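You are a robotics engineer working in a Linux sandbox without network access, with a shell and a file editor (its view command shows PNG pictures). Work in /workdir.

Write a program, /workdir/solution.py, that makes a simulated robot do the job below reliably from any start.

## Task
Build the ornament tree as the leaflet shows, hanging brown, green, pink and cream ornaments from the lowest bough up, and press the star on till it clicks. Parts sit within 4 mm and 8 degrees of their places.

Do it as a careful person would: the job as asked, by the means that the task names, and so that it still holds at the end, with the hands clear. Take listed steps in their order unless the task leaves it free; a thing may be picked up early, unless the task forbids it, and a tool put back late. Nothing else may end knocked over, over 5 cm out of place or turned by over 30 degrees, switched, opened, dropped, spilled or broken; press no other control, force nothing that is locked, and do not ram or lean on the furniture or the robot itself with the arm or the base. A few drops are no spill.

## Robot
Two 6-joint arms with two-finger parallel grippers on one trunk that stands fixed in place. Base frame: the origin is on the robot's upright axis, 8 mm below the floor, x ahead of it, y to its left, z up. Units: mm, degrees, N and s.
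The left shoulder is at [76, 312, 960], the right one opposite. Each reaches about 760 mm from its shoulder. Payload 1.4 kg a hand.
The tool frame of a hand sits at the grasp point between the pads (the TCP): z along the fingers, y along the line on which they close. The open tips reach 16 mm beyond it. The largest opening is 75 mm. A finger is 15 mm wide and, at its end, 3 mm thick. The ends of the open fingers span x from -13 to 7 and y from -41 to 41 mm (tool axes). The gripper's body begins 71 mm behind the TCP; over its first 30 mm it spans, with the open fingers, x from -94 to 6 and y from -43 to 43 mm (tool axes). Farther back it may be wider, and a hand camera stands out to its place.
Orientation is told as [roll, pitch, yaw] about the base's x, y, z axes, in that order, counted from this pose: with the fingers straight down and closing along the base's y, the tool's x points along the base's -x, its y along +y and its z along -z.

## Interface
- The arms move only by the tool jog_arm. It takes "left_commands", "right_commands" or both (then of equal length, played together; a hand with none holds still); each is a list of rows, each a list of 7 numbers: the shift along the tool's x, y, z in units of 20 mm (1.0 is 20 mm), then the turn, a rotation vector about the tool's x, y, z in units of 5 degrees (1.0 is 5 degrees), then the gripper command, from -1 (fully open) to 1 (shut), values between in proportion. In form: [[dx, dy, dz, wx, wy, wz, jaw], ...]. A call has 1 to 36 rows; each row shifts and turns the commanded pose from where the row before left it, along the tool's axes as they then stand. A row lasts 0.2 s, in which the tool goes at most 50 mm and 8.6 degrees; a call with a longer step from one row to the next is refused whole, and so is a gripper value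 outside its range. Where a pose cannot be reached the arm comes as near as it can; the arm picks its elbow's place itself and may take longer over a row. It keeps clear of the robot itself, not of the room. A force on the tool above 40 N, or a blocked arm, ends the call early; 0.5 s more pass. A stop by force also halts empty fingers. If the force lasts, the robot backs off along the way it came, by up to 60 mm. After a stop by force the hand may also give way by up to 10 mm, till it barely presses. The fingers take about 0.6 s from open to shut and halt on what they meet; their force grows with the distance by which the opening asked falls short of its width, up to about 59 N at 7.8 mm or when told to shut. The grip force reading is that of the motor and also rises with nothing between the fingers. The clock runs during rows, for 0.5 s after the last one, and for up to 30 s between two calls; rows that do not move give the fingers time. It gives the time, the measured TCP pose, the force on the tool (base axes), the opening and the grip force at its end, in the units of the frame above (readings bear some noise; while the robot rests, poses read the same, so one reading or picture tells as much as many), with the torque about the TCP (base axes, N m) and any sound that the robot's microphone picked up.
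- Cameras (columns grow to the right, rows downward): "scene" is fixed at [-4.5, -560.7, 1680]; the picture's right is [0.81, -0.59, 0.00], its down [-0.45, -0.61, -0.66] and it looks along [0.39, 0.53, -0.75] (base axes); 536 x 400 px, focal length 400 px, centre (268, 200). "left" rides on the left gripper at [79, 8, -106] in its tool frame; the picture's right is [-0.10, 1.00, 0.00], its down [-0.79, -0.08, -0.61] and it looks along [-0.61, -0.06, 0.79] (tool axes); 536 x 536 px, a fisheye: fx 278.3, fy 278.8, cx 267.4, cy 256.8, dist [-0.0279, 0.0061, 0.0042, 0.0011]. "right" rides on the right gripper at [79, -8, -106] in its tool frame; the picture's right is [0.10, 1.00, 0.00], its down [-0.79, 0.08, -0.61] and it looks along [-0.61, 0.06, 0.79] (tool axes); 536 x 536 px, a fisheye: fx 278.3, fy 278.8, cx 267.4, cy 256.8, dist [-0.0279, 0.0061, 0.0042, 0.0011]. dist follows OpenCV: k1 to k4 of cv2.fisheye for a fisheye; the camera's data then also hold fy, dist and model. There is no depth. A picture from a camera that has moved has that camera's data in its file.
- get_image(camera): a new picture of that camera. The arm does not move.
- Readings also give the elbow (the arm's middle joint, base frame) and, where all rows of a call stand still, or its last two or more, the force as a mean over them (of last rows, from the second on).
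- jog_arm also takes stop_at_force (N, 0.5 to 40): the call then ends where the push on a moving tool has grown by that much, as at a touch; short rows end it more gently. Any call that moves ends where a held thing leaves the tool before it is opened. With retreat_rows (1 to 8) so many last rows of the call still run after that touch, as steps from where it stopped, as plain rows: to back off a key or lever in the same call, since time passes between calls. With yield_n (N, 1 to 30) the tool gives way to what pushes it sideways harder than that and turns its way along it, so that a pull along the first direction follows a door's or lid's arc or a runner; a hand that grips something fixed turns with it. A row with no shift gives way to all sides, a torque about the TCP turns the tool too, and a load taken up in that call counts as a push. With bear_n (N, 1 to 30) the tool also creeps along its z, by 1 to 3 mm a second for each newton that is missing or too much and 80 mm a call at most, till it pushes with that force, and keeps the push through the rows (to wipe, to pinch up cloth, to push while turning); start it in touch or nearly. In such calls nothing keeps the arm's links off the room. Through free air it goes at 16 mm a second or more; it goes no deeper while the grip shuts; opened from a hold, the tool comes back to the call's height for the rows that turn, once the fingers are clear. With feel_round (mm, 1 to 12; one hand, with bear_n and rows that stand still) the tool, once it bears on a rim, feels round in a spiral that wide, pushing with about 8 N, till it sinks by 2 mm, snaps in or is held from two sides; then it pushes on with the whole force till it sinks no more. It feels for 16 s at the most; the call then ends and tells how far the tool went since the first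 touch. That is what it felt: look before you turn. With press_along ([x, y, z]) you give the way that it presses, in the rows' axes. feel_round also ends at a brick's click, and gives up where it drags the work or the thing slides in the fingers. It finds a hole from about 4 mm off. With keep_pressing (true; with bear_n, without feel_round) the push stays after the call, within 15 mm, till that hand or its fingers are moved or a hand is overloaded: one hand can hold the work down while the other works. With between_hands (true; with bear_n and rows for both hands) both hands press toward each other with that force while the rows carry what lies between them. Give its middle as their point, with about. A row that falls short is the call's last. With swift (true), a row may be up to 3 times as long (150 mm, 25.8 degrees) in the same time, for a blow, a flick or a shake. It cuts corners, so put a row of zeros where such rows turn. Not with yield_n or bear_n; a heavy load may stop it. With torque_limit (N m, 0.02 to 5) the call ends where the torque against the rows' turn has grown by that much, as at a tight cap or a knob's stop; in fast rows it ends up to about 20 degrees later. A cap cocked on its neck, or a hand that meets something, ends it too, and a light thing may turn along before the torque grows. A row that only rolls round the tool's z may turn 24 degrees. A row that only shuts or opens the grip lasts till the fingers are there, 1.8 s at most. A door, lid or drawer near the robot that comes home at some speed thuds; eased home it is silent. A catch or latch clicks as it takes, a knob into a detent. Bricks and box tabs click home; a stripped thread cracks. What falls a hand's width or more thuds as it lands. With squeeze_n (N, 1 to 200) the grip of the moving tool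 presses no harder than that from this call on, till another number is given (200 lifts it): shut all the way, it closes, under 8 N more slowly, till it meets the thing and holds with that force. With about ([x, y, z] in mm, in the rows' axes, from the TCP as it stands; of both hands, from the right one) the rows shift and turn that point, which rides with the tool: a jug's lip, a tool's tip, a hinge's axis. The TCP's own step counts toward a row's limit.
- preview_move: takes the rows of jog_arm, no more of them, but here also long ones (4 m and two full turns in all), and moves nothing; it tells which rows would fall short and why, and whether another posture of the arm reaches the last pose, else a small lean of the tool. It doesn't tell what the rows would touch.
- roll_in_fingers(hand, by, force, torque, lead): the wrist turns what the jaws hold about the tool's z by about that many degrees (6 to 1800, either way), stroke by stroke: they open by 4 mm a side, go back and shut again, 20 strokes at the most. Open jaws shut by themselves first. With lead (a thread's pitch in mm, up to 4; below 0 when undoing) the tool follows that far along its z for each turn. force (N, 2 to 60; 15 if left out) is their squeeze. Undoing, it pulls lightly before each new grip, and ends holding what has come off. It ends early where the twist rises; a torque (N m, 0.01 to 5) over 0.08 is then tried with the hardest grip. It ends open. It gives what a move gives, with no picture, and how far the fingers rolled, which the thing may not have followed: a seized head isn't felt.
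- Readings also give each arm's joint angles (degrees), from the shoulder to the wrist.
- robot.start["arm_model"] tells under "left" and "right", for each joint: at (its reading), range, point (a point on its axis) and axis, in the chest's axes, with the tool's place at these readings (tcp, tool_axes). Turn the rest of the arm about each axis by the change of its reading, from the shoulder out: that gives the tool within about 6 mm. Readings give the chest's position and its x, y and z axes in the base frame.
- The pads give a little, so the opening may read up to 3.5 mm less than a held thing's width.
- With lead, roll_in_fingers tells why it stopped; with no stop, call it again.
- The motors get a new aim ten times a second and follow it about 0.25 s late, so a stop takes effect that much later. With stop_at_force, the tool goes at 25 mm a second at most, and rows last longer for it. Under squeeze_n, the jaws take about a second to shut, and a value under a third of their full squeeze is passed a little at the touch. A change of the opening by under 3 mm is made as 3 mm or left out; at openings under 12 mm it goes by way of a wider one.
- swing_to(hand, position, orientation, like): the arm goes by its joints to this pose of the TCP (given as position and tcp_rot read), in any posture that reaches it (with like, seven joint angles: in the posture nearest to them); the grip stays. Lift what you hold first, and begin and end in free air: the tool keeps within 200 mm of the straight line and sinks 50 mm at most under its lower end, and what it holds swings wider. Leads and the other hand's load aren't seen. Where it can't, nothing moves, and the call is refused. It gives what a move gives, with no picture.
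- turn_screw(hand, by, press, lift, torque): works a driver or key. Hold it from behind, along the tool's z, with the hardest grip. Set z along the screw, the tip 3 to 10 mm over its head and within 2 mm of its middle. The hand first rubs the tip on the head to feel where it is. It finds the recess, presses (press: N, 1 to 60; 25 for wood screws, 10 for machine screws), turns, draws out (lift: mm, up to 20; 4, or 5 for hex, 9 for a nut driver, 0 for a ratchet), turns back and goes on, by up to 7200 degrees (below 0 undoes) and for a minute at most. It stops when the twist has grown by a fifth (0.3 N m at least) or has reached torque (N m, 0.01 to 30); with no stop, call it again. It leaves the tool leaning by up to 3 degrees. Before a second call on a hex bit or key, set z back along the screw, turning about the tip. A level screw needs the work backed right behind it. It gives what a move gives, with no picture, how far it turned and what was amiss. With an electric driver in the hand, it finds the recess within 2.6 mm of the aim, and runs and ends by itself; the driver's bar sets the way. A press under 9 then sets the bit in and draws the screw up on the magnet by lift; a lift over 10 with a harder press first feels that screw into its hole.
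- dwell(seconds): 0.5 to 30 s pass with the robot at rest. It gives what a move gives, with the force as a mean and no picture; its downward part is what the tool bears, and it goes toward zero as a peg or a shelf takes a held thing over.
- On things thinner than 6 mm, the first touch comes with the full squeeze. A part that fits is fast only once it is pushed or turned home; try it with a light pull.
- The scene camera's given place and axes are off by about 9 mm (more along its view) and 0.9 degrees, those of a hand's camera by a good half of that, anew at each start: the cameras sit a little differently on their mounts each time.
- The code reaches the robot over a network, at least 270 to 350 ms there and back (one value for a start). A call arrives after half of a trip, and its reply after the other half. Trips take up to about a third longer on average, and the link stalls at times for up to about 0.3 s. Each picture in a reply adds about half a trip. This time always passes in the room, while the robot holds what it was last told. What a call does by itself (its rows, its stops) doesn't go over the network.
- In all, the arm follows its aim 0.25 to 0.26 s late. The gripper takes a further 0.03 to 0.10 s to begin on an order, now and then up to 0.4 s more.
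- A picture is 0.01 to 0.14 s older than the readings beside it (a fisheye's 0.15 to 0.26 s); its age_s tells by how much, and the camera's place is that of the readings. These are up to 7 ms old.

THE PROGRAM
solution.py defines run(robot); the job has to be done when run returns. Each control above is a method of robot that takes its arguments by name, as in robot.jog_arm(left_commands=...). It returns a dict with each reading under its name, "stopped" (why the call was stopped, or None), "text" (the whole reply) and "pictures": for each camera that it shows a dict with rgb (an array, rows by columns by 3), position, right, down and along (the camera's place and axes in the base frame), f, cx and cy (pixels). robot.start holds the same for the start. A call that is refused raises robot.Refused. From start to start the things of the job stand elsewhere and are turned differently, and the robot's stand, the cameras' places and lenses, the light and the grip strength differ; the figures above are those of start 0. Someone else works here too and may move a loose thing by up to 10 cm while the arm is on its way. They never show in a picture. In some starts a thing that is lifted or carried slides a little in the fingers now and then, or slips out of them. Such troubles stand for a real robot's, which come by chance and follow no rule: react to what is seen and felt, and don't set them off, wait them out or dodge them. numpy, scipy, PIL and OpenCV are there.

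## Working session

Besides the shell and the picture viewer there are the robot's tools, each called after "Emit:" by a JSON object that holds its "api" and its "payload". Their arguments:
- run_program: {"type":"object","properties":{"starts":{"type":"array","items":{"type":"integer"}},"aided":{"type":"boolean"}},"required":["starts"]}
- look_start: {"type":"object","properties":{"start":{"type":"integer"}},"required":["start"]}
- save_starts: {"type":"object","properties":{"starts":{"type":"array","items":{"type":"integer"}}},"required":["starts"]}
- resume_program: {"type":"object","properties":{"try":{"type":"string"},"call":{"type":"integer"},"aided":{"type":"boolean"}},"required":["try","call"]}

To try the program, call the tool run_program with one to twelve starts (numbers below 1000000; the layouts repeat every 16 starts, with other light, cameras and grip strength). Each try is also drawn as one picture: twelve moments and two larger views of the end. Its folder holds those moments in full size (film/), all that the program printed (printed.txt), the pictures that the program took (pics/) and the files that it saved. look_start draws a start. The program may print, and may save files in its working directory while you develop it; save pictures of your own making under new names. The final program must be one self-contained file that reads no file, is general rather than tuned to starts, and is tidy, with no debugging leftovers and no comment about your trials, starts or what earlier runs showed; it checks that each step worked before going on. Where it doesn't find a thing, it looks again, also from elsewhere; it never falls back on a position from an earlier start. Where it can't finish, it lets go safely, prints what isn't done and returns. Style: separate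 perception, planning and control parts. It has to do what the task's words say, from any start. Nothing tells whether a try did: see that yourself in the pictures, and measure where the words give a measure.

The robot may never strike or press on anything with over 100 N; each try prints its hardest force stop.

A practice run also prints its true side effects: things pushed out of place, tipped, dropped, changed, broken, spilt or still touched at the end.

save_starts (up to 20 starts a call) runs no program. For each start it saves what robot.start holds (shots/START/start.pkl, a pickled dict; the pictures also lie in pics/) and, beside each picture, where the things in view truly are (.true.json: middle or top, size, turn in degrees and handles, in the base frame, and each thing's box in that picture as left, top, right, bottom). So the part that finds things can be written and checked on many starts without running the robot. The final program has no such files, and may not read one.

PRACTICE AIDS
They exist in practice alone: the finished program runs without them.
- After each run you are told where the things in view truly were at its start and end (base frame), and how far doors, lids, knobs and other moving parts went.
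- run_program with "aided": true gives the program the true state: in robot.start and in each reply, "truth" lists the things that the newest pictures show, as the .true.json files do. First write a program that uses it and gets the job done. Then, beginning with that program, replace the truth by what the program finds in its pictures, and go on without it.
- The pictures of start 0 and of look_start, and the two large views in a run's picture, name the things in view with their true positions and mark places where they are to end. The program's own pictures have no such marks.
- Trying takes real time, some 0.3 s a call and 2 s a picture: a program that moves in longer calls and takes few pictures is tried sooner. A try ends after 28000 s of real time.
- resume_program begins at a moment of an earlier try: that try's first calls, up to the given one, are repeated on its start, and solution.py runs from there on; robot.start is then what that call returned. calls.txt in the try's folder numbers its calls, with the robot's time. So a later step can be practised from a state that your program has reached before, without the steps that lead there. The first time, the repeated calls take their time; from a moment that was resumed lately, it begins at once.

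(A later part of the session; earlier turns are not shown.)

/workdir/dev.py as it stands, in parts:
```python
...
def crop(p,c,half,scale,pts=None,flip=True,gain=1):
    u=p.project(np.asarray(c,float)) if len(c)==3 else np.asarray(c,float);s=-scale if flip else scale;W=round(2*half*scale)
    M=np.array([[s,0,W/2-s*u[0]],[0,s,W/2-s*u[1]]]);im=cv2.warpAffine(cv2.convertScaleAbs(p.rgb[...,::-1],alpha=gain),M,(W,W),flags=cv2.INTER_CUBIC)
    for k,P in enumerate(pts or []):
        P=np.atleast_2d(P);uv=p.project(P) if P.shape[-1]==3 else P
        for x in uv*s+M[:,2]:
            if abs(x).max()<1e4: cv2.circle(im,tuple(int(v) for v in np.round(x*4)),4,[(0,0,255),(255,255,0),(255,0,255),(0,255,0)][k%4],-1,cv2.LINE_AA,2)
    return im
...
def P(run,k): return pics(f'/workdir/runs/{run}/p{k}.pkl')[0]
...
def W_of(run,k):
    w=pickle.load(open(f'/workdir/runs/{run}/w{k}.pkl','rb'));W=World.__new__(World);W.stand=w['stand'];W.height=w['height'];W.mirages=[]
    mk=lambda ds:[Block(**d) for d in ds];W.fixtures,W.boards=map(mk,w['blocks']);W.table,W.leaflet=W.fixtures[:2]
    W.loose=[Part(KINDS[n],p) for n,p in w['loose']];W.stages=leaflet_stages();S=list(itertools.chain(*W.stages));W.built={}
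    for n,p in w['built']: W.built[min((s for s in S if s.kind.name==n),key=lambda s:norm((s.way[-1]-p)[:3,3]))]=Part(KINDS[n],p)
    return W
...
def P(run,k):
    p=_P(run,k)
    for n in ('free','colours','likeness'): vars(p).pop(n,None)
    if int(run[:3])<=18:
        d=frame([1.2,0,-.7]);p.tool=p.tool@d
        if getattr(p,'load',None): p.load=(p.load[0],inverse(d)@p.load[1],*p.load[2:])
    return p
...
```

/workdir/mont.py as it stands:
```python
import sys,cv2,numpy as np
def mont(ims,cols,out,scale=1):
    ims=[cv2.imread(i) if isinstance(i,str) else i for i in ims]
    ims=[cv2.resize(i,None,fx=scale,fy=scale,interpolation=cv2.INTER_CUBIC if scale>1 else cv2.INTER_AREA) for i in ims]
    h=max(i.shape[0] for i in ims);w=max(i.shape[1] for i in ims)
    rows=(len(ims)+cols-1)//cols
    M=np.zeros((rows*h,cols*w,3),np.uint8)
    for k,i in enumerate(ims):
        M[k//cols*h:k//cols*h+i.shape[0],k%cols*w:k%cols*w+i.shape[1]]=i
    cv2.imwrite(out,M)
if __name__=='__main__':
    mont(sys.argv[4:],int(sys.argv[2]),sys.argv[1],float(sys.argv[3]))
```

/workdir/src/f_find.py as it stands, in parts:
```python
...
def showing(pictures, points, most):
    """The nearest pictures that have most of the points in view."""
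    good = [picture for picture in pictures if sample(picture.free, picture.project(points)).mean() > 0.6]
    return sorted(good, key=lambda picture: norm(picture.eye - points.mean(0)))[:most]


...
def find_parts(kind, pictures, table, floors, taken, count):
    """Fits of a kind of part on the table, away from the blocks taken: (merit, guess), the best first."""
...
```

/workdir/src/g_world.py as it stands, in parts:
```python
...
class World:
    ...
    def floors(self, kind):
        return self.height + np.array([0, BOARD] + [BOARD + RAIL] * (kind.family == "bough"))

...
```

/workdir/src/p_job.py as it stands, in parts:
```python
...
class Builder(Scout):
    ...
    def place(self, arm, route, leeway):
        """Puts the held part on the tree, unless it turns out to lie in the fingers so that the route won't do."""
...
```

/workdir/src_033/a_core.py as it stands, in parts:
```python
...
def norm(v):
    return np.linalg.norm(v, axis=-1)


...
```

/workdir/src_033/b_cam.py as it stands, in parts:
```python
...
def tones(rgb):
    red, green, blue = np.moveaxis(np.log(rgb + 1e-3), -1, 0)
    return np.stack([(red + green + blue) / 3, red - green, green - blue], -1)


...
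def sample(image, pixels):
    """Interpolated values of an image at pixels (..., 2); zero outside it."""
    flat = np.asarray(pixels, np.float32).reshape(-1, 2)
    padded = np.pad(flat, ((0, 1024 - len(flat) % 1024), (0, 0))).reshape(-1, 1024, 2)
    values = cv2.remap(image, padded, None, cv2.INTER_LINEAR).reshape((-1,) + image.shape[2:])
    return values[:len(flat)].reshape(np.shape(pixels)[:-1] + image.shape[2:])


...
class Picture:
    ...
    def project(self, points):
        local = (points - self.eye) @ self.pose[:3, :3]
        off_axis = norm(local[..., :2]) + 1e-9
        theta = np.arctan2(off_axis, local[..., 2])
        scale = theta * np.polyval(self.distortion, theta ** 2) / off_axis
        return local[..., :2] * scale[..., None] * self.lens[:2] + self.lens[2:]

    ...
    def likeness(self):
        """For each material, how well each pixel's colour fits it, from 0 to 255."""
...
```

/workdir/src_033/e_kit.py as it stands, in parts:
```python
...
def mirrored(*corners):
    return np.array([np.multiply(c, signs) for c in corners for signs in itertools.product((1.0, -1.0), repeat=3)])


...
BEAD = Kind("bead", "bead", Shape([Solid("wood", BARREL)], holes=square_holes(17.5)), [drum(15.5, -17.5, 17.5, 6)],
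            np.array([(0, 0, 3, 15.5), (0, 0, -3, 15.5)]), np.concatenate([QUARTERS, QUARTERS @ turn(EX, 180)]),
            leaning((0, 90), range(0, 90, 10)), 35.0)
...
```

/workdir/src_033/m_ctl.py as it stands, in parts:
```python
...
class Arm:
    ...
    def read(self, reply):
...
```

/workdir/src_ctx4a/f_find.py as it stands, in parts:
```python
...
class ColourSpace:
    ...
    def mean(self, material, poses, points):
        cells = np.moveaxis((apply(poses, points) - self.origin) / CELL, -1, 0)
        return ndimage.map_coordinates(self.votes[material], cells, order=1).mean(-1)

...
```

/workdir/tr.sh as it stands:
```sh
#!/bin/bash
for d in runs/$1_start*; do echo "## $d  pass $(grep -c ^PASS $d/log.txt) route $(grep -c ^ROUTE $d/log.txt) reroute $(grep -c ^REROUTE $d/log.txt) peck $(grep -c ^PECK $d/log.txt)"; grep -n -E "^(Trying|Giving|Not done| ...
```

Emit:
{"api": "run_program", "payload": {"starts": [79,80,81,84,85,86,87,89]}}

```text
start 79: the program ran to its end; ended at 2390 s after 806 calls; force stops 0; side effects: none; picture: runs/035_start79/film.png
truly, at the start (base frame, mm): ornament tree stand middle [469.0, 166.0, 870.0], turned -170.0 degrees; turned trunk middle [221.0, -338.0, 758.0], turned -32.0 degrees; longest fir bough middle [510.0, 432.0, 775.0], turned -102.0 degrees; little brown paper ball middle [255.0, -230.0, 798.0], turned 64.0 degrees; little brown paper ball middle [256.0, -141.0, 798.0], turned -100.0 degrees; trunk bead middle [315.0, -247.0, 777.0], turned -100.0 degrees; long fir bough middle [448.0, 445.0, 775.0], turned -102.0 degrees; little green paper ball middle [365.0, 26.0, 760.0], turned 165.0 degrees; little green paper ball middle [329.0, -153.0, 798.0], turned -100.0 degrees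; trunk bead middle [379.0, -258.0, 777.0], turned -100.0 degrees; short fir bough middle [386.0, 458.0, 775.0], turned -102.0 degrees; little pink paper drop middle [415.0, -86.0, 798.0], turned -100.0 degrees; little pink paper drop middle [402.0, -165.0, 798.0], turned -100.0 degrees; trunk bead middle [444.0, -269.0, 777.0], turned -100.0 degrees; shortest fir bough middle [336.0, 524.0, 775.0], turned -102.0 degrees; little cream paper drop middle [488.0, -99.0, 798.0], turned -100.0 degrees
truly, at the end (base frame, mm): ornament tree stand middle [469.0, 170.0, 870.0], turned -175.0 degrees; turned trunk middle [469.0, 170.0, 796.0], turned 95.0 degrees; longest fir bough middle [469.0, 170.0, 836.0], turned 95.0 degrees; little brown paper ball middle [480.0, 61.0, 799.0], turned 96.0 degrees; little brown paper ball middle [461.0, 280.0, 799.0], turned -86.0 degrees; trunk bead middle [469.0, 170.0, 952.0], turned -85.0 degrees; long fir bough middle [469.0, 170.0, 883.0], turned -174.0 degrees; little green paper ball middle [378.0, 160.0, 846.0], turned -173.0 degrees; little green paper ball middle [561.0, 181.0, 846.0], turned 7.0 degrees; trunk bead middle [469.0, 170.0, 858.0], turned -84.0 degrees; short fir bough middle [469.0, 170.0, 930.0], turned 95.0 degrees; little pink paper drop middle [464.0, 242.0, 893.0], turned -86.0 degrees; little pink paper drop middle [475.0, 99.0, 893.0], turned -86.0 degrees; trunk bead middle [469.0, 170.0, 905.0], turned -85.0 degrees; shortest fir bough middle [470.0, 170.0, 977.0], turned -175.0 degrees; little cream paper drop middle [416.0, 164.0, 940.0], turned 5.0 degrees

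start 80: the program ran to its end; ended at 6610 s after 2544 calls; force stops 0; side effects: none; picture: runs/035_start80/film.png
truly, at the start (base frame, mm): ornament tree stand middle [405.0, 221.0, 859.0], turned -66.0 degrees; turned trunk middle [399.0, -121.0, 781.0], turned 27.0 degrees; longest fir bough middle [478.0, 545.0, 763.0], turned -82.0 degrees; little brown paper ball middle [272.0, 59.0, 748.0], turned 88.0 degrees; little brown paper ball middle [353.0, -33.0, 786.0], turned 11.0 degrees; trunk bead middle [485.0, -151.0, 766.0], turned -78.0 degrees; long fir bough middle [416.0, 535.0, 763.0], turned -82.0 degrees; little green paper ball middle [647.0, -240.0, 748.0], turned -161.0 degrees; little green paper ball middle [323.0, -208.0, 742.0], turned 110.0 degrees; trunk bead middle [548.0, -137.0, 766.0], turned -78.0 degrees; short fir bough middle [354.0, 526.0, 763.0], turned -82.0 degrees; little pink paper drop middle [519.0, 35.0, 786.0], turned -78.0 degrees; little pink paper drop middle [535.0, -43.0, 786.0], turned -78.0 degrees; trunk bead middle [612.0, -124.0, 766.0], turned -78.0 degrees; shortest fir bough middle [283.0, 571.0, 763.0], turned -82.0 degrees; little cream paper drop middle [591.0, 51.0, 786.0], turned -78.0 degrees
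truly, at the end (base frame, mm): ornament tree stand middle [403.0, 221.0, 859.0], turned -71.0 degrees; turned trunk middle [403.0, 221.0, 785.0], turned 21.0 degrees; longest fir bough middle [403.0, 221.0, 824.0], turned 110.0 degrees; little brown paper ball middle [440.0, 117.0, 787.0], turned -69.0 degrees; little brown paper ball middle [365.0, 324.0, 787.0], turned -71.0 degrees; trunk bead middle [403.0, 221.0, 847.0], turned -70.0 degrees; long fir bough middle [404.0, 221.0, 871.0], turned -161.0 degrees; little green paper ball middle [491.0, 250.0, 834.0], turned 21.0 degrees; little green paper ball middle [317.0, 189.0, 834.0], turned 22.0 degrees; trunk bead middle [547.0, -132.0, 766.0], turned -79.0 degrees; short fir bough middle [354.0, 526.0, 763.0], turned -82.0 degrees; little pink paper drop middle [519.0, 35.0, 786.0], turned -78.0 degrees; little pink paper drop middle [535.0, -43.0, 786.0], turned -78.0 degrees; trunk bead middle [612.0, -124.0, 766.0], turned -78.0 degrees; shortest fir bough middle [283.0, 571.0, 763.0], turned -82.0 degrees; little cream paper drop middle [591.0, 51.0, 786.0], turned -78.0 degrees

start 81: the program ran to its end; ended at 2808 s after 970 calls; force stops 1, the hardest at 41 N; side effects: none; picture: runs/035_start81/film.png
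truly, at the start (base frame, mm): ornament tree stand middle [566.0, -35.0, 865.0], turned 162.0 degrees; turned trunk middle [492.0, -494.0, 753.0], turned 160.0 degrees; longest fir bough middle [657.0, 286.0, 769.0], turned -106.0 degrees; little brown paper ball middle [389.0, -462.0, 754.0], turned 173.0 degrees; little brown paper ball middle [370.0, -263.0, 793.0], turned 91.0 degrees; trunk bead middle [394.0, -341.0, 772.0], turned -108.0 degrees; long fir bough middle [597.0, 304.0, 769.0], turned -106.0 degrees; little green paper ball middle [447.0, -174.0, 793.0], turned -108.0 degrees; little green paper ball middle [319.0, -438.0, 754.0], turned 17.0 degrees; trunk bead middle [456.0, -361.0, 772.0], turned -108.0 degrees; short fir bough middle [537.0, 322.0, 769.0], turned -106.0 degrees; little pink paper drop middle [517.0, -197.0, 793.0], turned -108.0 degrees; little pink paper drop middle [492.0, -273.0, 793.0], turned -108.0 degrees; trunk bead middle [517.0, -381.0, 772.0], turned -108.0 degrees; shortest fir bough middle [491.0, 392.0, 769.0], turned -106.0 degrees; little cream paper drop middle [587.0, -220.0, 793.0], turned -108.0 degrees
truly, at the end (base frame, mm): ornament tree stand middle [563.0, -31.0, 865.0], turned 163.0 degrees; turned trunk middle [563.0, -31.0, 791.0], turned 164.0 degrees; longest fir bough middle [563.0, -31.0, 830.0], turned -17.0 degrees; little brown paper ball middle [668.0, -63.0, 793.0], turned -16.0 degrees; little brown paper ball middle [458.0, 1.0, 793.0], turned 163.0 degrees; trunk bead middle [563.0, -31.0, 947.0], turned -16.0 degrees; long fir bough middle [563.0, -31.0, 877.0], turned -107.0 degrees; little green paper ball middle [538.0, -119.0, 840.0], turned -106.0 degrees; little green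 paper ball middle [591.0, 57.0, 840.0], turned 72.0 degrees; trunk bead middle [563.0, -31.0, 853.0], turned -106.0 degrees; short fir bough middle [563.0, -31.0, 924.0], turned -17.0 degrees; little pink paper drop middle [495.0, -9.0, 887.0], turned 163.0 degrees; little pink paper drop middle [632.0, -51.0, 887.0], turned 164.0 degrees; trunk bead middle [563.0, -31.0, 900.0], turned -105.0 degrees; shortest fir bough middle [563.0, -31.0, 971.0], turned 73.0 degrees; little cream paper drop middle [549.0, -83.0, 934.0], turned -106.0 degrees

start 84: the program ran to its end; ended at 2664 s after 900 calls; force stops 0; side effects: none; picture: runs/035_start84/film.png
truly, at the start (base frame, mm): ornament tree stand middle [373.0, 350.0, 873.0], turned 177.0 degrees; turned trunk middle [347.0, -126.0, 795.0], turned -90.0 degrees; longest fir bough middle [395.0, 662.0, 778.0], turned -73.0 degrees; little brown paper ball middle [356.0, 152.0, 763.0], turned 37.0 degrees; little brown paper ball middle [351.0, -69.0, 801.0], turned 90.0 degrees; trunk bead middle [412.0, -126.0, 780.0], turned -90.0 degrees; long fir bough middle [335.0, 643.0, 778.0], turned -73.0 degrees; little green paper ball middle [357.0, -247.0, 763.0], turned -8.0 degrees; little green paper ball middle [410.0, -31.0, 801.0], turned -90.0 degrees; trunk bead middle [477.0, -126.0, 780.0], turned -90.0 degrees; short fir bough middle [275.0, 625.0, 778.0], turned -73.0 degrees; little pink paper drop middle [484.0, 49.0, 801.0], turned -90.0 degrees; little pink paper drop middle [484.0, -31.0, 801.0], turned -90.0 degrees; trunk bead middle [542.0, -126.0, 780.0], turned -90.0 degrees; shortest fir bough middle [199.0, 658.0, 778.0], turned -73.0 degrees; little cream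 paper drop middle [558.0, 49.0, 801.0], turned -90.0 degrees
truly, at the end (base frame, mm): ornament tree stand middle [376.0, 352.0, 873.0], turned 178.0 degrees; turned trunk middle [376.0, 352.0, 799.0], turned -2.0 degrees; longest fir bough middle [377.0, 352.0, 839.0], turned 179.0 degrees; little brown paper ball middle [267.0, 353.0, 802.0], turned 179.0 degrees; little brown paper ball middle [486.0, 351.0, 802.0], turned 179.0 degrees; trunk bead middle [376.0, 352.0, 955.0], turned -90.0 degrees; long fir bough middle [376.0, 352.0, 886.0], turned 89.0 degrees; little green paper ball middle [375.0, 260.0, 849.0], turned -91.0 degrees; little green paper ball middle [380.0, 444.0, 849.0], turned 88.0 degrees; trunk bead middle [377.0, 352.0, 861.0], turned -91.0 degrees; short fir bough middle [376.0, 352.0, 933.0], turned 179.0 degrees; little pink paper drop middle [305.0, 354.0, 896.0], turned -2.0 degrees; little pink paper drop middle [448.0, 352.0, 896.0], turned 0.0 degrees; trunk bead middle [376.0, 352.0, 908.0], turned -2.0 degrees; shortest fir bough middle [376.0, 352.0, 980.0], turned 89.0 degrees; little cream paper drop middle [379.0, 406.0, 943.0], turned -92.0 degrees

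start 85: the program ran to its end; ended at 2530 s after 868 calls; force stops 0; side effects: none; picture: runs/035_start85/film.png
truly, at the start (base frame, mm): ornament tree stand middle [397.0, 195.0, 865.0], turned -174.0 degrees; turned trunk middle [209.0, -298.0, 753.0], turned 168.0 degrees; longest fir bough middle [522.0, 454.0, 769.0], turned -98.0 degrees; little brown paper ball middle [293.0, 8.0, 793.0], turned 116.0 degrees; little brown paper ball middle [258.0, -174.0, 793.0], turned -167.0 degrees; trunk bead middle [317.0, -217.0, 772.0], turned -101.0 degrees; long fir bough middle [460.0, 463.0, 769.0], turned -98.0 degrees; little green paper ball middle [349.0, -45.0, 793.0], turned -101.0 degrees; little green paper ball middle [334.0, -123.0, 793.0], turned -101.0 degrees; trunk bead middle [381.0, -229.0, 772.0], turned -101.0 degrees; short fir bough middle [398.0, 472.0, 769.0], turned -98.0 degrees; little pink paper drop middle [422.0, -59.0, 793.0], turned -101.0 degrees; little pink paper drop middle [406.0, -137.0, 793.0], turned -101.0 degrees; trunk bead middle [445.0, -242.0, 772.0], turned -101.0 degrees; shortest fir bough middle [344.0, 536.0, 769.0], turned -98.0 degrees; little cream paper drop middle [495.0, -73.0, 793.0], turned -101.0 degrees
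truly, at the end (base frame, mm): ornament tree stand middle [396.0, 196.0, 865.0], turned -176.0 degrees; turned trunk middle [396.0, 196.0, 791.0], turned -176.0 degrees; longest fir bough middle [396.0, 196.0, 830.0], turned 94.0 degrees; little brown paper ball middle [389.0, 305.0, 793.0], turned -89.0 degrees; little brown paper ball middle [405.0, 86.0, 793.0], turned 95.0 degrees; long fir bough middle [396.0, 196.0, 877.0], turned -176.0 degrees; little green paper ball middle [304.0, 189.0, 840.0], turned 4.0 degrees; little green paper ball middle [488.0, 203.0, 840.0], turned 4.0 degrees; trunk bead middle [396.0, 196.0, 900.0], turned -87.0 degrees; short fir bough middle [396.0, 196.0, 924.0], turned -86.0 degrees; little pink paper drop middle [392.0, 268.0, 887.0], turned -87.0 degrees; little pink paper drop middle [400.0, 124.0, 887.0], turned -87.0 degrees; trunk bead middle [396.0, 196.0, 947.0], turned -89.0 degrees; shortest fir bough middle [396.0, 196.0, 971.0], turned -174.0 degrees; little cream paper drop middle [343.0, 189.0, 934.0], turned 5.0 degrees; little cream paper drop middle [450.0, 202.0, 934.0], turned 5.0 degrees

start 86: the program ran to its end; ended at 2223 s after 593 calls; force stops 0; side effects: none; picture: runs/035_start86/film.png
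truly, at the start (base frame, mm): ornament tree stand middle [327.0, 204.0, 869.0], turned 113.0 degrees; turned trunk middle [331.0, -173.0, 791.0], turned -92.0 degrees; longest fir bough middle [399.0, 476.0, 773.0], turned -93.0 degrees; little brown paper ball middle [252.0, 49.0, 758.0], turned 19.0 degrees; little brown paper ball middle [257.0, -230.0, 797.0], turned -36.0 degrees; trunk bead middle [338.0, -225.0, 776.0], turned -77.0 degrees; long fir bough middle [336.0, 479.0, 773.0], turned -93.0 degrees; little green paper ball middle [298.0, -55.0, 797.0], turned -77.0 degrees; little green paper ball middle [481.0, -311.0, 758.0], turned -140.0 degrees; trunk bead middle [401.0, -211.0, 776.0], turned -77.0 degrees; short fir bough middle [273.0, 483.0, 773.0], turned -93.0 degrees; little pink paper drop middle [370.0, -39.0, 797.0], turned -77.0 degrees; little pink paper drop middle [387.0, -117.0, 797.0], turned -77.0 degrees; trunk bead middle [465.0, -197.0, 776.0], turned -77.0 degrees; shortest fir bough middle [214.0, 542.0, 773.0], turned -93.0 degrees; little cream paper drop middle [442.0, -22.0, 797.0], turned -77.0 degrees
truly, at the end (base frame, mm): ornament tree stand middle [326.0, 201.0, 869.0], turned 110.0 degrees; turned trunk middle [326.0, 201.0, 795.0], turned -70.0 degrees; longest fir bough middle [326.0, 200.0, 835.0], turned -160.0 degrees; little brown paper ball middle [429.0, 237.0, 795.0], turned 19.0 degrees; little brown paper ball middle [261.0, 57.0, 777.0], turned 7.0 degrees; trunk bead middle [338.0, -225.0, 776.0], turned -77.0 degrees; long fir bough middle [336.0, 479.0, 773.0], turned -93.0 degrees; little green paper ball middle [298.0, -55.0, 797.0], turned -77.0 degrees; little green paper ball middle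 [481.0, -311.0, 758.0], turned -140.0 degrees; trunk bead middle [401.0, -211.0, 776.0], turned -77.0 degrees; short fir bough middle [273.0, 483.0, 773.0], turned -93.0 degrees; little pink paper drop middle [370.0, -39.0, 797.0], turned -77.0 degrees; little pink paper drop middle [387.0, -117.0, 797.0], turned -77.0 degrees; trunk bead middle [465.0, -197.0, 776.0], turned -77.0 degrees; shortest fir bough middle [214.0, 542.0, 773.0], turned -93.0 degrees; little cream paper drop middle [442.0, -22.0, 797.0], turned -77.0 degrees

start 87: the program ran to its end; ended at 2566 s after 893 calls; force stops 0; side effects: none; picture: runs/035_start87/film.png
truly, at the start (base frame, mm): ornament tree stand middle [522.0, 140.0, 866.0], turned 168.0 degrees; turned trunk middle [335.0, -225.0, 788.0], turned 108.0 degrees; longest fir bough middle [551.0, 508.0, 771.0], turned -85.0 degrees; little brown paper ball middle [352.0, 76.0, 755.0], turned -3.0 degrees; little brown paper ball middle [340.0, -161.0, 794.0], turned 99.0 degrees; trunk bead middle [431.0, -215.0, 773.0], turned -94.0 degrees; long fir bough middle [489.0, 503.0, 771.0], turned -85.0 degrees; little green paper ball middle [441.0, -41.0, 794.0], turned -94.0 degrees; little green paper ball middle [435.0, -120.0, 794.0], turned -94.0 degrees; trunk bead middle [496.0, -220.0, 773.0], turned -94.0 degrees; short fir bough middle [426.0, 497.0, 771.0], turned -85.0 degrees; little pink paper drop middle [515.0, -46.0, 794.0], turned -94.0 degrees; little pink paper drop middle [509.0, -126.0, 794.0], turned -94.0 degrees; trunk bead middle [560.0, -225.0, 773.0], turned -94.0 degrees; shortest fir bough middle [358.0, 547.0, 771.0], turned -85.0 degrees; little cream paper drop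 middle [589.0, -51.0, 794.0], turned -94.0 degrees
truly, at the end (base frame, mm): ornament tree stand middle [524.0, 142.0, 866.0], turned 163.0 degrees; turned trunk middle [523.0, 142.0, 792.0], turned 72.0 degrees; longest fir bough middle [524.0, 142.0, 832.0], turned 72.0 degrees; little brown paper ball middle [559.0, 246.0, 795.0], turned 71.0 degrees; little brown paper ball middle [488.0, 38.0, 795.0], turned 71.0 degrees; trunk bead middle [524.0, 142.0, 901.0], turned -107.0 degrees; long fir bough middle [524.0, 142.0, 879.0], turned -19.0 degrees; little green paper ball middle [436.0, 171.0, 842.0], turned -18.0 degrees; little green paper ball middle [611.0, 114.0, 842.0], turned 162.0 degrees; trunk bead middle [524.0, 142.0, 854.0], turned -108.0 degrees; short fir bough middle [524.0, 142.0, 926.0], turned 71.0 degrees; little pink paper drop middle [501.0, 74.0, 889.0], turned -112.0 degrees; little pink paper drop middle [546.0, 210.0, 889.0], turned -109.0 degrees; trunk bead middle [524.0, 142.0, 948.0], turned -109.0 degrees; shortest fir bough middle [524.0, 142.0, 973.0], turned 163.0 degrees; little cream paper drop middle [473.0, 159.0, 936.0], turned 160.0 degrees

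start 89: the program ran to its end; ended at 2355 s after 784 calls; force stops 0; side effects: none; picture: runs/035_start89/film.png
truly, at the start (base frame, mm): ornament tree stand middle [449.0, 33.0, 878.0], turned 133.0 degrees; turned trunk middle [266.0, -350.0, 800.0], turned -62.0 degrees; longest fir bough middle [571.0, 321.0, 783.0], turned -99.0 degrees; little brown paper ball middle [306.0, -171.0, 806.0], turned -125.0 degrees; little brown paper ball middle [273.0, -249.0, 806.0], turned 93.0 degrees; trunk bead middle [348.0, -387.0, 785.0], turned -92.0 degrees; long fir bough middle [509.0, 331.0, 783.0], turned -99.0 degrees; little green paper ball middle [423.0, -100.0, 768.0], turned -150.0 degrees; little green paper ball middle [349.0, -292.0, 806.0], turned -92.0 degrees; trunk bead middle [413.0, -390.0, 785.0], turned -92.0 degrees; short fir bough middle [446.0, 341.0, 783.0], turned -99.0 degrees; little pink paper drop middle [426.0, -215.0, 806.0], turned -92.0 degrees; little pink paper drop middle [423.0, -295.0, 806.0], turned -92.0 degrees; trunk bead middle [477.0, -392.0, 785.0], turned -92.0 degrees; shortest fir bough middle [393.0, 406.0, 783.0], turned -99.0 degrees; little cream paper drop middle [500.0, -218.0, 806.0], turned -92.0 degrees
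truly, at the end (base frame, mm): ornament tree stand middle [448.0, 35.0, 878.0], turned 131.0 degrees; turned trunk middle [448.0, 35.0, 804.0], turned 42.0 degrees; longest fir bough middle [448.0, 35.0, 844.0], turned 130.0 degrees; little brown paper ball middle [376.0, 118.0, 807.0], turned -49.0 degrees; little brown paper ball middle [520.0, -48.0, 807.0], turned -49.0 degrees; trunk bead middle [448.0, 36.0, 960.0], turned -137.0 degrees; long fir bough middle [448.0, 35.0, 891.0], turned -140.0 degrees; little green paper ball middle [379.0, -25.0, 854.0], turned 41.0 degrees; little green paper ball middle [518.0, 94.0, 854.0], turned -139.0 degrees; trunk bead middle [448.0, 36.0, 866.0], turned -140.0 degrees; short fir bough middle [448.0, 35.0, 938.0], turned -49.0 degrees; little pink paper drop middle [400.0, 89.0, 901.0], turned -49.0 degrees; little pink paper drop middle [495.0, -19.0, 901.0], turned -49.0 degrees; trunk bead middle [448.0, 35.0, 913.0], turned -49.0 degrees; shortest fir bough middle [448.0, 35.0, 985.0], turned -140.0 degrees; little cream paper drop middle [407.0, 0.0, 948.0], turned 40.0 degrees
```

```bash
cd /workdir; sed -i 's/|NUDGE|TWIST|/|NUDGE|UNTWIST|/' tr.sh; ./tr.sh 035 | cut -c1-170; for d in runs/035_*; do grep ^TWIST $d/log.txt | awk '{print $NF}' | paste -s -d' '; done
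```

```text
## runs/035_start79  pass 9 route 17 reroute 0 peck 0
1183:REVIEW 17 [4.8 6.4 5.1 6.1] 4.7
1210:The tree is complete.
## runs/035_start80  pass 5 route 8 reroute 0 peck 0
109:Trying again: the place of the trunk is not to be seen.
326:Trying again: the place of the brown ball is not to be seen.
344:UNTWIST 1 7.9 -1.3 [44.] [ 3. -0. 6.] [ 0.19 0.98 -0.03] [-0.4 0.05 -0.92]
345:UNTWIST -1 7.9 -inf [44.] [ 4. -3. 4.] [-0.08 0.78 0.62] [-0.61 0.45 -0.65]
804:Trying again: found no bead.
888:Trying again: found no bead.
972:Trying again: found no bead.
1055:Trying again: found no bead.
1140:Trying again: found no bead.
1230:Trying again: found no bead.
1314:Trying again: found no bead.
1401:Trying again: found no bead.
1486:Trying again: found no bead.
1577:Trying again: found no bead.
1668:Trying again: found no bead.
1752:Trying again: found no bead.
1837:Giving up: found no bead. Not done: bead, short bough, pink drop, pink drop, bead, shortest bough, cream drop, cream drop, star.
## runs/035_start81  pass 13 route 17 reroute 1 peck 0
63:!!191 r n7 [ 486.3 -490.2 798.3]  F [-3. 3. 0.] w 9.9 g 0.0 0.1 stopped in row 7 (right hand): the held thing left the tool; the commanded pose is now the measured one
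64:Trying again: the trunk slipped out of the right hand.
387:UNTWIST 1 8.4 -inf [44.] [ 4. -3. 4.] [-0.08 0.78 0.62] [-0.61 0.45 -0.65]
388:UNTWIST -1 8.4 -inf [44.] [ 4. -3. 4.] [-0.08 0.78 0.62] [-0.61 0.45 -0.65]
391:UNTWIST 1 9.0 -inf [44.] [ 4. -3. 4.] [-0.08 0.78 0.62] [-0.61 0.45 -0.65]
392:UNTWIST -1 9.0 -inf [44.] [ 4. -3. 4.] [-0.08 0.78 0.62] [-0.61 0.45 -0.65]
395:UNTWIST 1 8.7 -inf [44.] [ 4. -3. 4.] [-0.08 0.78 0.62] [-0.61 0.45 -0.65]
396:UNTWIST -1 8.7 -inf [44.] [ 4. -3. 4.] [-0.08 0.78 0.62] [-0.61 0.45 -0.65]
835:!!1747 r n8 [ 486.3 -272.2 787.6]  F [-1. 0. 4.] w 55.1 g 0.1 0.1 stopped in row 8 (right hand): the force on the tool passed its limit at 41 N (the readings are from
836:Trying again: the right arm was held up on its way.
1331:REVIEW 17 [-17.6 -16.4 -16.8 -16.6] -15.1
1355:The tree is complete.
## runs/035_start84  pass 9 route 18 reroute 1 peck 1
84:!!218 l n35 [ 369. 345. 1017.4]  F [-0. 3. -1.] w 32.9 g 28.7 0.1 left hand out of reach, approached as far as the arm can: row 1 (row 1: the arm would meet the other 
89:Trying again: the trunk did not go onto the post.
348:Trying again: the bead is no longer where it was.
963:Trying again: the shortest bough did not go onto the post.
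1263:REVIEW 17 [ 1.1 -0.7 -1.3 -1.2] -1.0
1264:NUDGE longest bough 2.0
1321:REVIEW 17 [ 1.4 -1.6 -1.4 -1.3] -1.3
1322:NUDGE longest bough 2.4
1376:REVIEW 17 [-3.4 -3.1 -3.2 -2.9] -2.9
1377:NUDGE longest bough -2.4
1429:REVIEW 17 [-0.4 -0.7 -0.2 -0.2] -0.3
1454:The tree is complete.
## runs/035_start85  pass 8 route 17 reroute 1 peck 0
63:!!189 r n7 [ 226.5 -292.7 795.7]  F [ 0. -0. -0.] w 15.0 g 0.1 0.0 stopped in row 7 (right hand): the held thing left the tool; the commanded pose is now the measured 
64:Trying again: the trunk slipped out of the right hand.
577:UNTWIST 1 -6.6 -1.0 [44.] [1. 1. 2.] [-0.89 0.46 0. ] [-0.24 -0.45 -0.86]
578:UNTWIST -1 -6.6 -1.8 [44.] [1. 3. 2.] [ 0.89 -0.45 0.05] [-0.38 -0.8 -0.46]
595:UNTWIST 1 -5.9 -1.5 [44.] [-1. 4. 4.] [-0.97 -0.09 -0.24] [ 0.23 -0.67 -0.7 ]
596:UNTWIST -1 -5.9 -2.6 [44.] [-0. -6. 1.] [-0.86 -0.04 -0.51] [ 0.03 0.99 -0.13]
1210:REVIEW 17 [3.7 4.6 4.1 6.5] 4.3
1236:The tree is complete.
## runs/035_start86  pass 7 route 16 reroute 0 peck 0
360:Trying again: the brown ball is not to be seen in the fingers.
391:Trying again: the brown ball is not to be seen in the fingers.
420:Trying again: the brown ball is not to be seen in the fingers.
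430:NOWAY -1 [[47.0, -33.7, 136.8, 31.8, 116.1, 71.3], [87.5, 8.8, 131.2, -47.7, 126.6, -3.0]] [21. 23.]
449:Trying again: the brown ball is not to be seen in the fingers.
518:Trying again: the brown ball is not to be seen in the fingers.
550:Trying again: the brown ball is not to be seen in the fingers.
579:Trying again: the brown ball is not to be seen in the fingers.
602:NOWAY -1 [[86.5, 2.9, 121.4, -14.6, 131.4, -69.3], [-35.0, -28.0, 100.0, 75.0, 90.0, -20.0]] [26. 30.]
614:Trying again: the brown ball is not to be seen in the fingers.
649:Trying again: the place of the brown ball is not to be seen.
680:Trying again: the brown ball is not to be seen in the fingers.
709:Trying again: the brown ball is not to be seen in the fingers.
740:Trying again: the brown ball is not to be seen in the fingers.
772:Giving up: the brown ball is not to be seen in the fingers. Not done: brown ball, bead, long bough, green ball, green ball, bead, short bough, pink drop, pink drop, b
## runs/035_start87  pass 12 route 17 reroute 1 peck 1
342:!!742 r n22 {'squeeze_n': 5, 'stop_at_force': 12} [516. 146.8 865.9]  F [-3. -3. 0.] w 29.9 g 0.0 7.7 stopped in row 22 (right hand): the force on the tool changed by
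430:Trying again: the long bough did not go onto the post.
452:Trying again: the long bough did not go onto the post.
1141:UNTWIST 1 -9.2 -inf [44.] [-1. -1. 3.] [ 0.76 -0.65 0.05] [ 0.2 0.16 -0.97]
1142:UNTWIST -1 -9.2 -3.4 [44.] [ 2. -6. 1.] [-0.95 -0.31 -0.07] [-0.29 0.94 -0.17]
1293:REVIEW 17 [-19.4 -18.2 -19.3 -16.4] -19.8
1317:The tree is complete.
## runs/035_start89  pass 7 route 17 reroute 3 peck 0
172:Trying again: the longest bough is not in its place.
1012:UNTWIST 1 -16.3 -2.5 [44.] [3. 5. 2.] [ 0.88 -0.46 -0.06] [-0.46 -0.85 -0.25]
1013:UNTWIST -1 -16.3 -inf [44.] [-1. -1. 3.] [ 0.76 -0.65 0.05] [ 0.2 0.16 -0.97]
1149:REVIEW 17 [40.6 40.8 40.5 40.5] 41.0
1176:The tree is complete.
1.4 -3.8 -1.5 -2.1 -0.5 0.5 -1.4 -1.0 0.7 0.5 0.1 -1.0 0.5 -1.3 -1.7 -1.6
7.9 -0.1 3.9 1.5 1.2
1.9 8.4 9.0 8.7 8.5 -2.0 -0.9 1.0 3.2 0.7 -2.4 0.8 1.5 -0.8 0.3 0.4 2.5 -1.1 1.9
-2.1 -4.2 1.5 1.9 1.0 1.3 -1.2 -1.2 -1.6 -1.0 -0.0 0.1 -1.1 1.9 -0.3 -0.4
-4.3 3.4 -6.6 -0.0 -5.9 -0.6 -2.1 0.9 -1.9 -1.6 -1.1 1.6 -1.2 1.1 0.7 -1.0 -1.7 -1.4

1.0 1.1 -0.2 -0.5 -0.7 1.9 -9.2 2.1 0.8 0.5 0.7 1.1 0.1 -3.5 1.3 -2.0 1.1
-0.4 2.9 1.1 4.3 0.1 -0.5 -16.3 0.9 -2.0 0.6 2.4 0.5 -1.2 1.4 2.0 0.0 1.4
```

```bash
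cd /workdir && cp -r src src_035; grep -n -v -E "^ +[0-9]+ [lr] n|trip" runs/035_start80/log.txt | awk -F: '$1<70 || ($1>700 && $1<990)' | cut -c1-160; cat > /tmp/a.py <<'EOF'
exec(open('dev.py').read())
run='035_start80';A=[P(run,k) for k in range(22)];c=np.array([548,-137,766.])
V=showing(A,c+mirrored((15,15,10)),6);ims=[]
for p in V:
    a=crop(p,c,60,2);q=copy.copy(p);q.rgb=np.dstack([p.likeness[m] for m in('wood','gold','board')]);ims.append(np.vstack([a,crop(q,c,60,2)]));print(p.n,p.hand,norm(p.eye-c),tones(sample(p.colours,p.project(c+mirrored((5,5,5))))).mean(0),tones(sample(p.colours,p.project(c+[35,50,-17]+mirrored((5,5,0))))).mean(0),tones(sample(p.colours,p.project(c+[0,-90,-35]+mirrored((5,5,0))))).mean(0))
cv2.imwrite('v/a.png',np.hstack(ims))
W=W_of(run,1);print(W.height,W.stand[:3,3],W.leaflet.half)
for p in W.loose: print(p.kind.name,p.place.round(),end='; ')
for m,g in find_parts(BEAD,A,W.table,W.floors(BEAD),[],6): print(round(m,2),g.pose[:3,3].round(),g.seen)
EOF
timeout 300 python3 /tmp/a.py
```

```text
36:   rivals [0.82 0.77 0.82] [ 0.8  0.3 -9.9  0.   0.8 20.6]
37:LINKS 324
38:   rivals [0.81 0.77 0.81] [-0.4 -0.6 -7.4  0.   0.1 21. ]
41:shot 0 examine 0.19 wood0.25 hole0.00
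42:   rivals [0.15 0.14 0.15 0.09 0.14 0.08] [  0.6   1.7  -1.    6.  -29.7   5.3]
46:shot 1 examine 0.18 wood0.18
47:   rivals [0.17 0.18 0.17 0.16 0.15 0.15] [-4.6 -3.5  7.7 30.1  7.8 -2.5]
51:shot 2 examine 0.54 cream0.52 wood0.60 wire0.52
52:   rivals [0.54 0.54 0.39 0.52 0.54 0.54 0.38 0.54] [0.5 1.8 0.4 1.6 3.4 9.6]
53:SURVEY 103 [402.63 227.39 967.64] {'bead': 2}
59:shot 3 square_up 0.74 wood0.65 walnut0.75
60:   rivals [0.71 0.71 0.7  0.71] [ 7.8 -0.5 -0.6  0.1  0.5  0.1]
61:===== trunk 214.0 105 05:15:38
65:shot 4 examine 0.72 walnut0.69 hole0.81
66:   rivals [0.73 0.73 0.74 0.74 0.74 0.74] [  2.    1.4  -1.   -0.7  -0.6 -91.9]
67:PICK 1 -1.3 0 11.0 [33.37] [-4. -1.  6.] [-0.21  0.98  0.  ] [ 0.83  0.18 -0.53]
701:   limb 0.63 [-0.1  0.1  0.1 -0.1 -0.  -0. ]
702:   limb 0.87 [ 0.1 -0.  -0.4  0.2  0.   0.2]
703:shot 69 confirm 0.60 green0.61 wood0.57 wire0.58 | 0.75 wood0.75 walnut0.74 fir0.72 wire0.19 | 0.88 fir0.89 wire0.84
704:   rivals [0.59 0.58 0.59] [-0.9 -2.9  1.1  2.7  2.3  0.6]
705:CONFIRM True
708:TWIST green ball 1.5
711:TWIST green ball 1.2
712:===== bead 1647.1 382 05:45:31
743:shot 70 examine 0.22 wood0.21 hole0.23
744:   rivals [0.18 0.22 0.17 0.09 0.09 0.09] [ -2.6  -3.1   3.2 -23.1 -11.3   1.6]
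775:shot 71 examine 0.12 wood0.12
776:   rivals [0.11 0.12 0.11 0.06 0.04 0.06] [  2.9   0.7  -3.7   7.1 -30.3  -2. ]
804:Trying again: found no bead.
805:===== bead 1979.6 491 05:51:34
888:Trying again: found no bead.
889:===== bead 2350.9 590 05:57:31
972:Trying again: found no bead.
973:===== bead 2725.8 691 06:03:31
19 right 434.5697767068751 [-0.01  0.15  0.2 ] [0.34 0.16 0.21] [ 0.39 -0.08  0.16]
17 right 441.4488567201546 [-0.05  0.16  0.21] [0.32 0.16 0.2 ] [-6.91  0.    0.  ]
10 left 466.98171230431086 [-0.18  0.14  0.19] [0.26 0.17 0.23] [0.38 0.07 0.19]
21 right 470.2992430432743 [0.05 0.16 0.19] [0.19 0.16 0.19] [ 0.31 -0.09  0.15]
20 right 476.8009234939677 [0.17 0.16 0.21] [0.23 0.16 0.19] [ 0.38 -0.08  0.15]
9 left 480.1127270529188 [-0.19  0.14  0.18] [0.32 0.17 0.21] [0.41 0.08 0.2 ]
726.6397490452604 [400.58 222.73 971.1 ] [165.   237.18   6.  ]
star [340. 384. 743.]; bead [ 488. -143.  765.]; longest bough [472. 557. 753.]; long bough [408. 545. 757.]; short bough [345. 535. 757.]; shortest bough [273. 578. 758.]; cream drop [591.  60. 767.]; pink drop [520.  44. 766.]; pink drop [538. -34. 767.]; green ball [ 342. -200.  754.]; green ball [ 650. -212.  753.]; brown ball [289.  59. 751.]; brown ball [355. -26. 766.]; cream drop [610. -16. 768.]; 0.31 [ 458. -166.  771.] {'wood': np.float64(0.3089593289748433)}
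0.26 [536. 417. 733.] {'wood': np.float64(0.26140099780792697)}
0.19 [590. -80. 737.] {'wood': np.float64(0.31809727560824946), 'hole': np.float64(0.0)}
0.13 [439. 642. 735.] {'wood': np.float64(0.17892730099815246), 'hole': np.float64(0.08515820703798076)}
0.09 [ 521. -187.  742.] {'wood': np.float64(0.1615595600430379), 'hole': np.float64(0.0)}
0.08 [ 585. -174.  730.] {'wood': np.float64(0.14606161362659223), 'hole': np.float64(0.0)}
```

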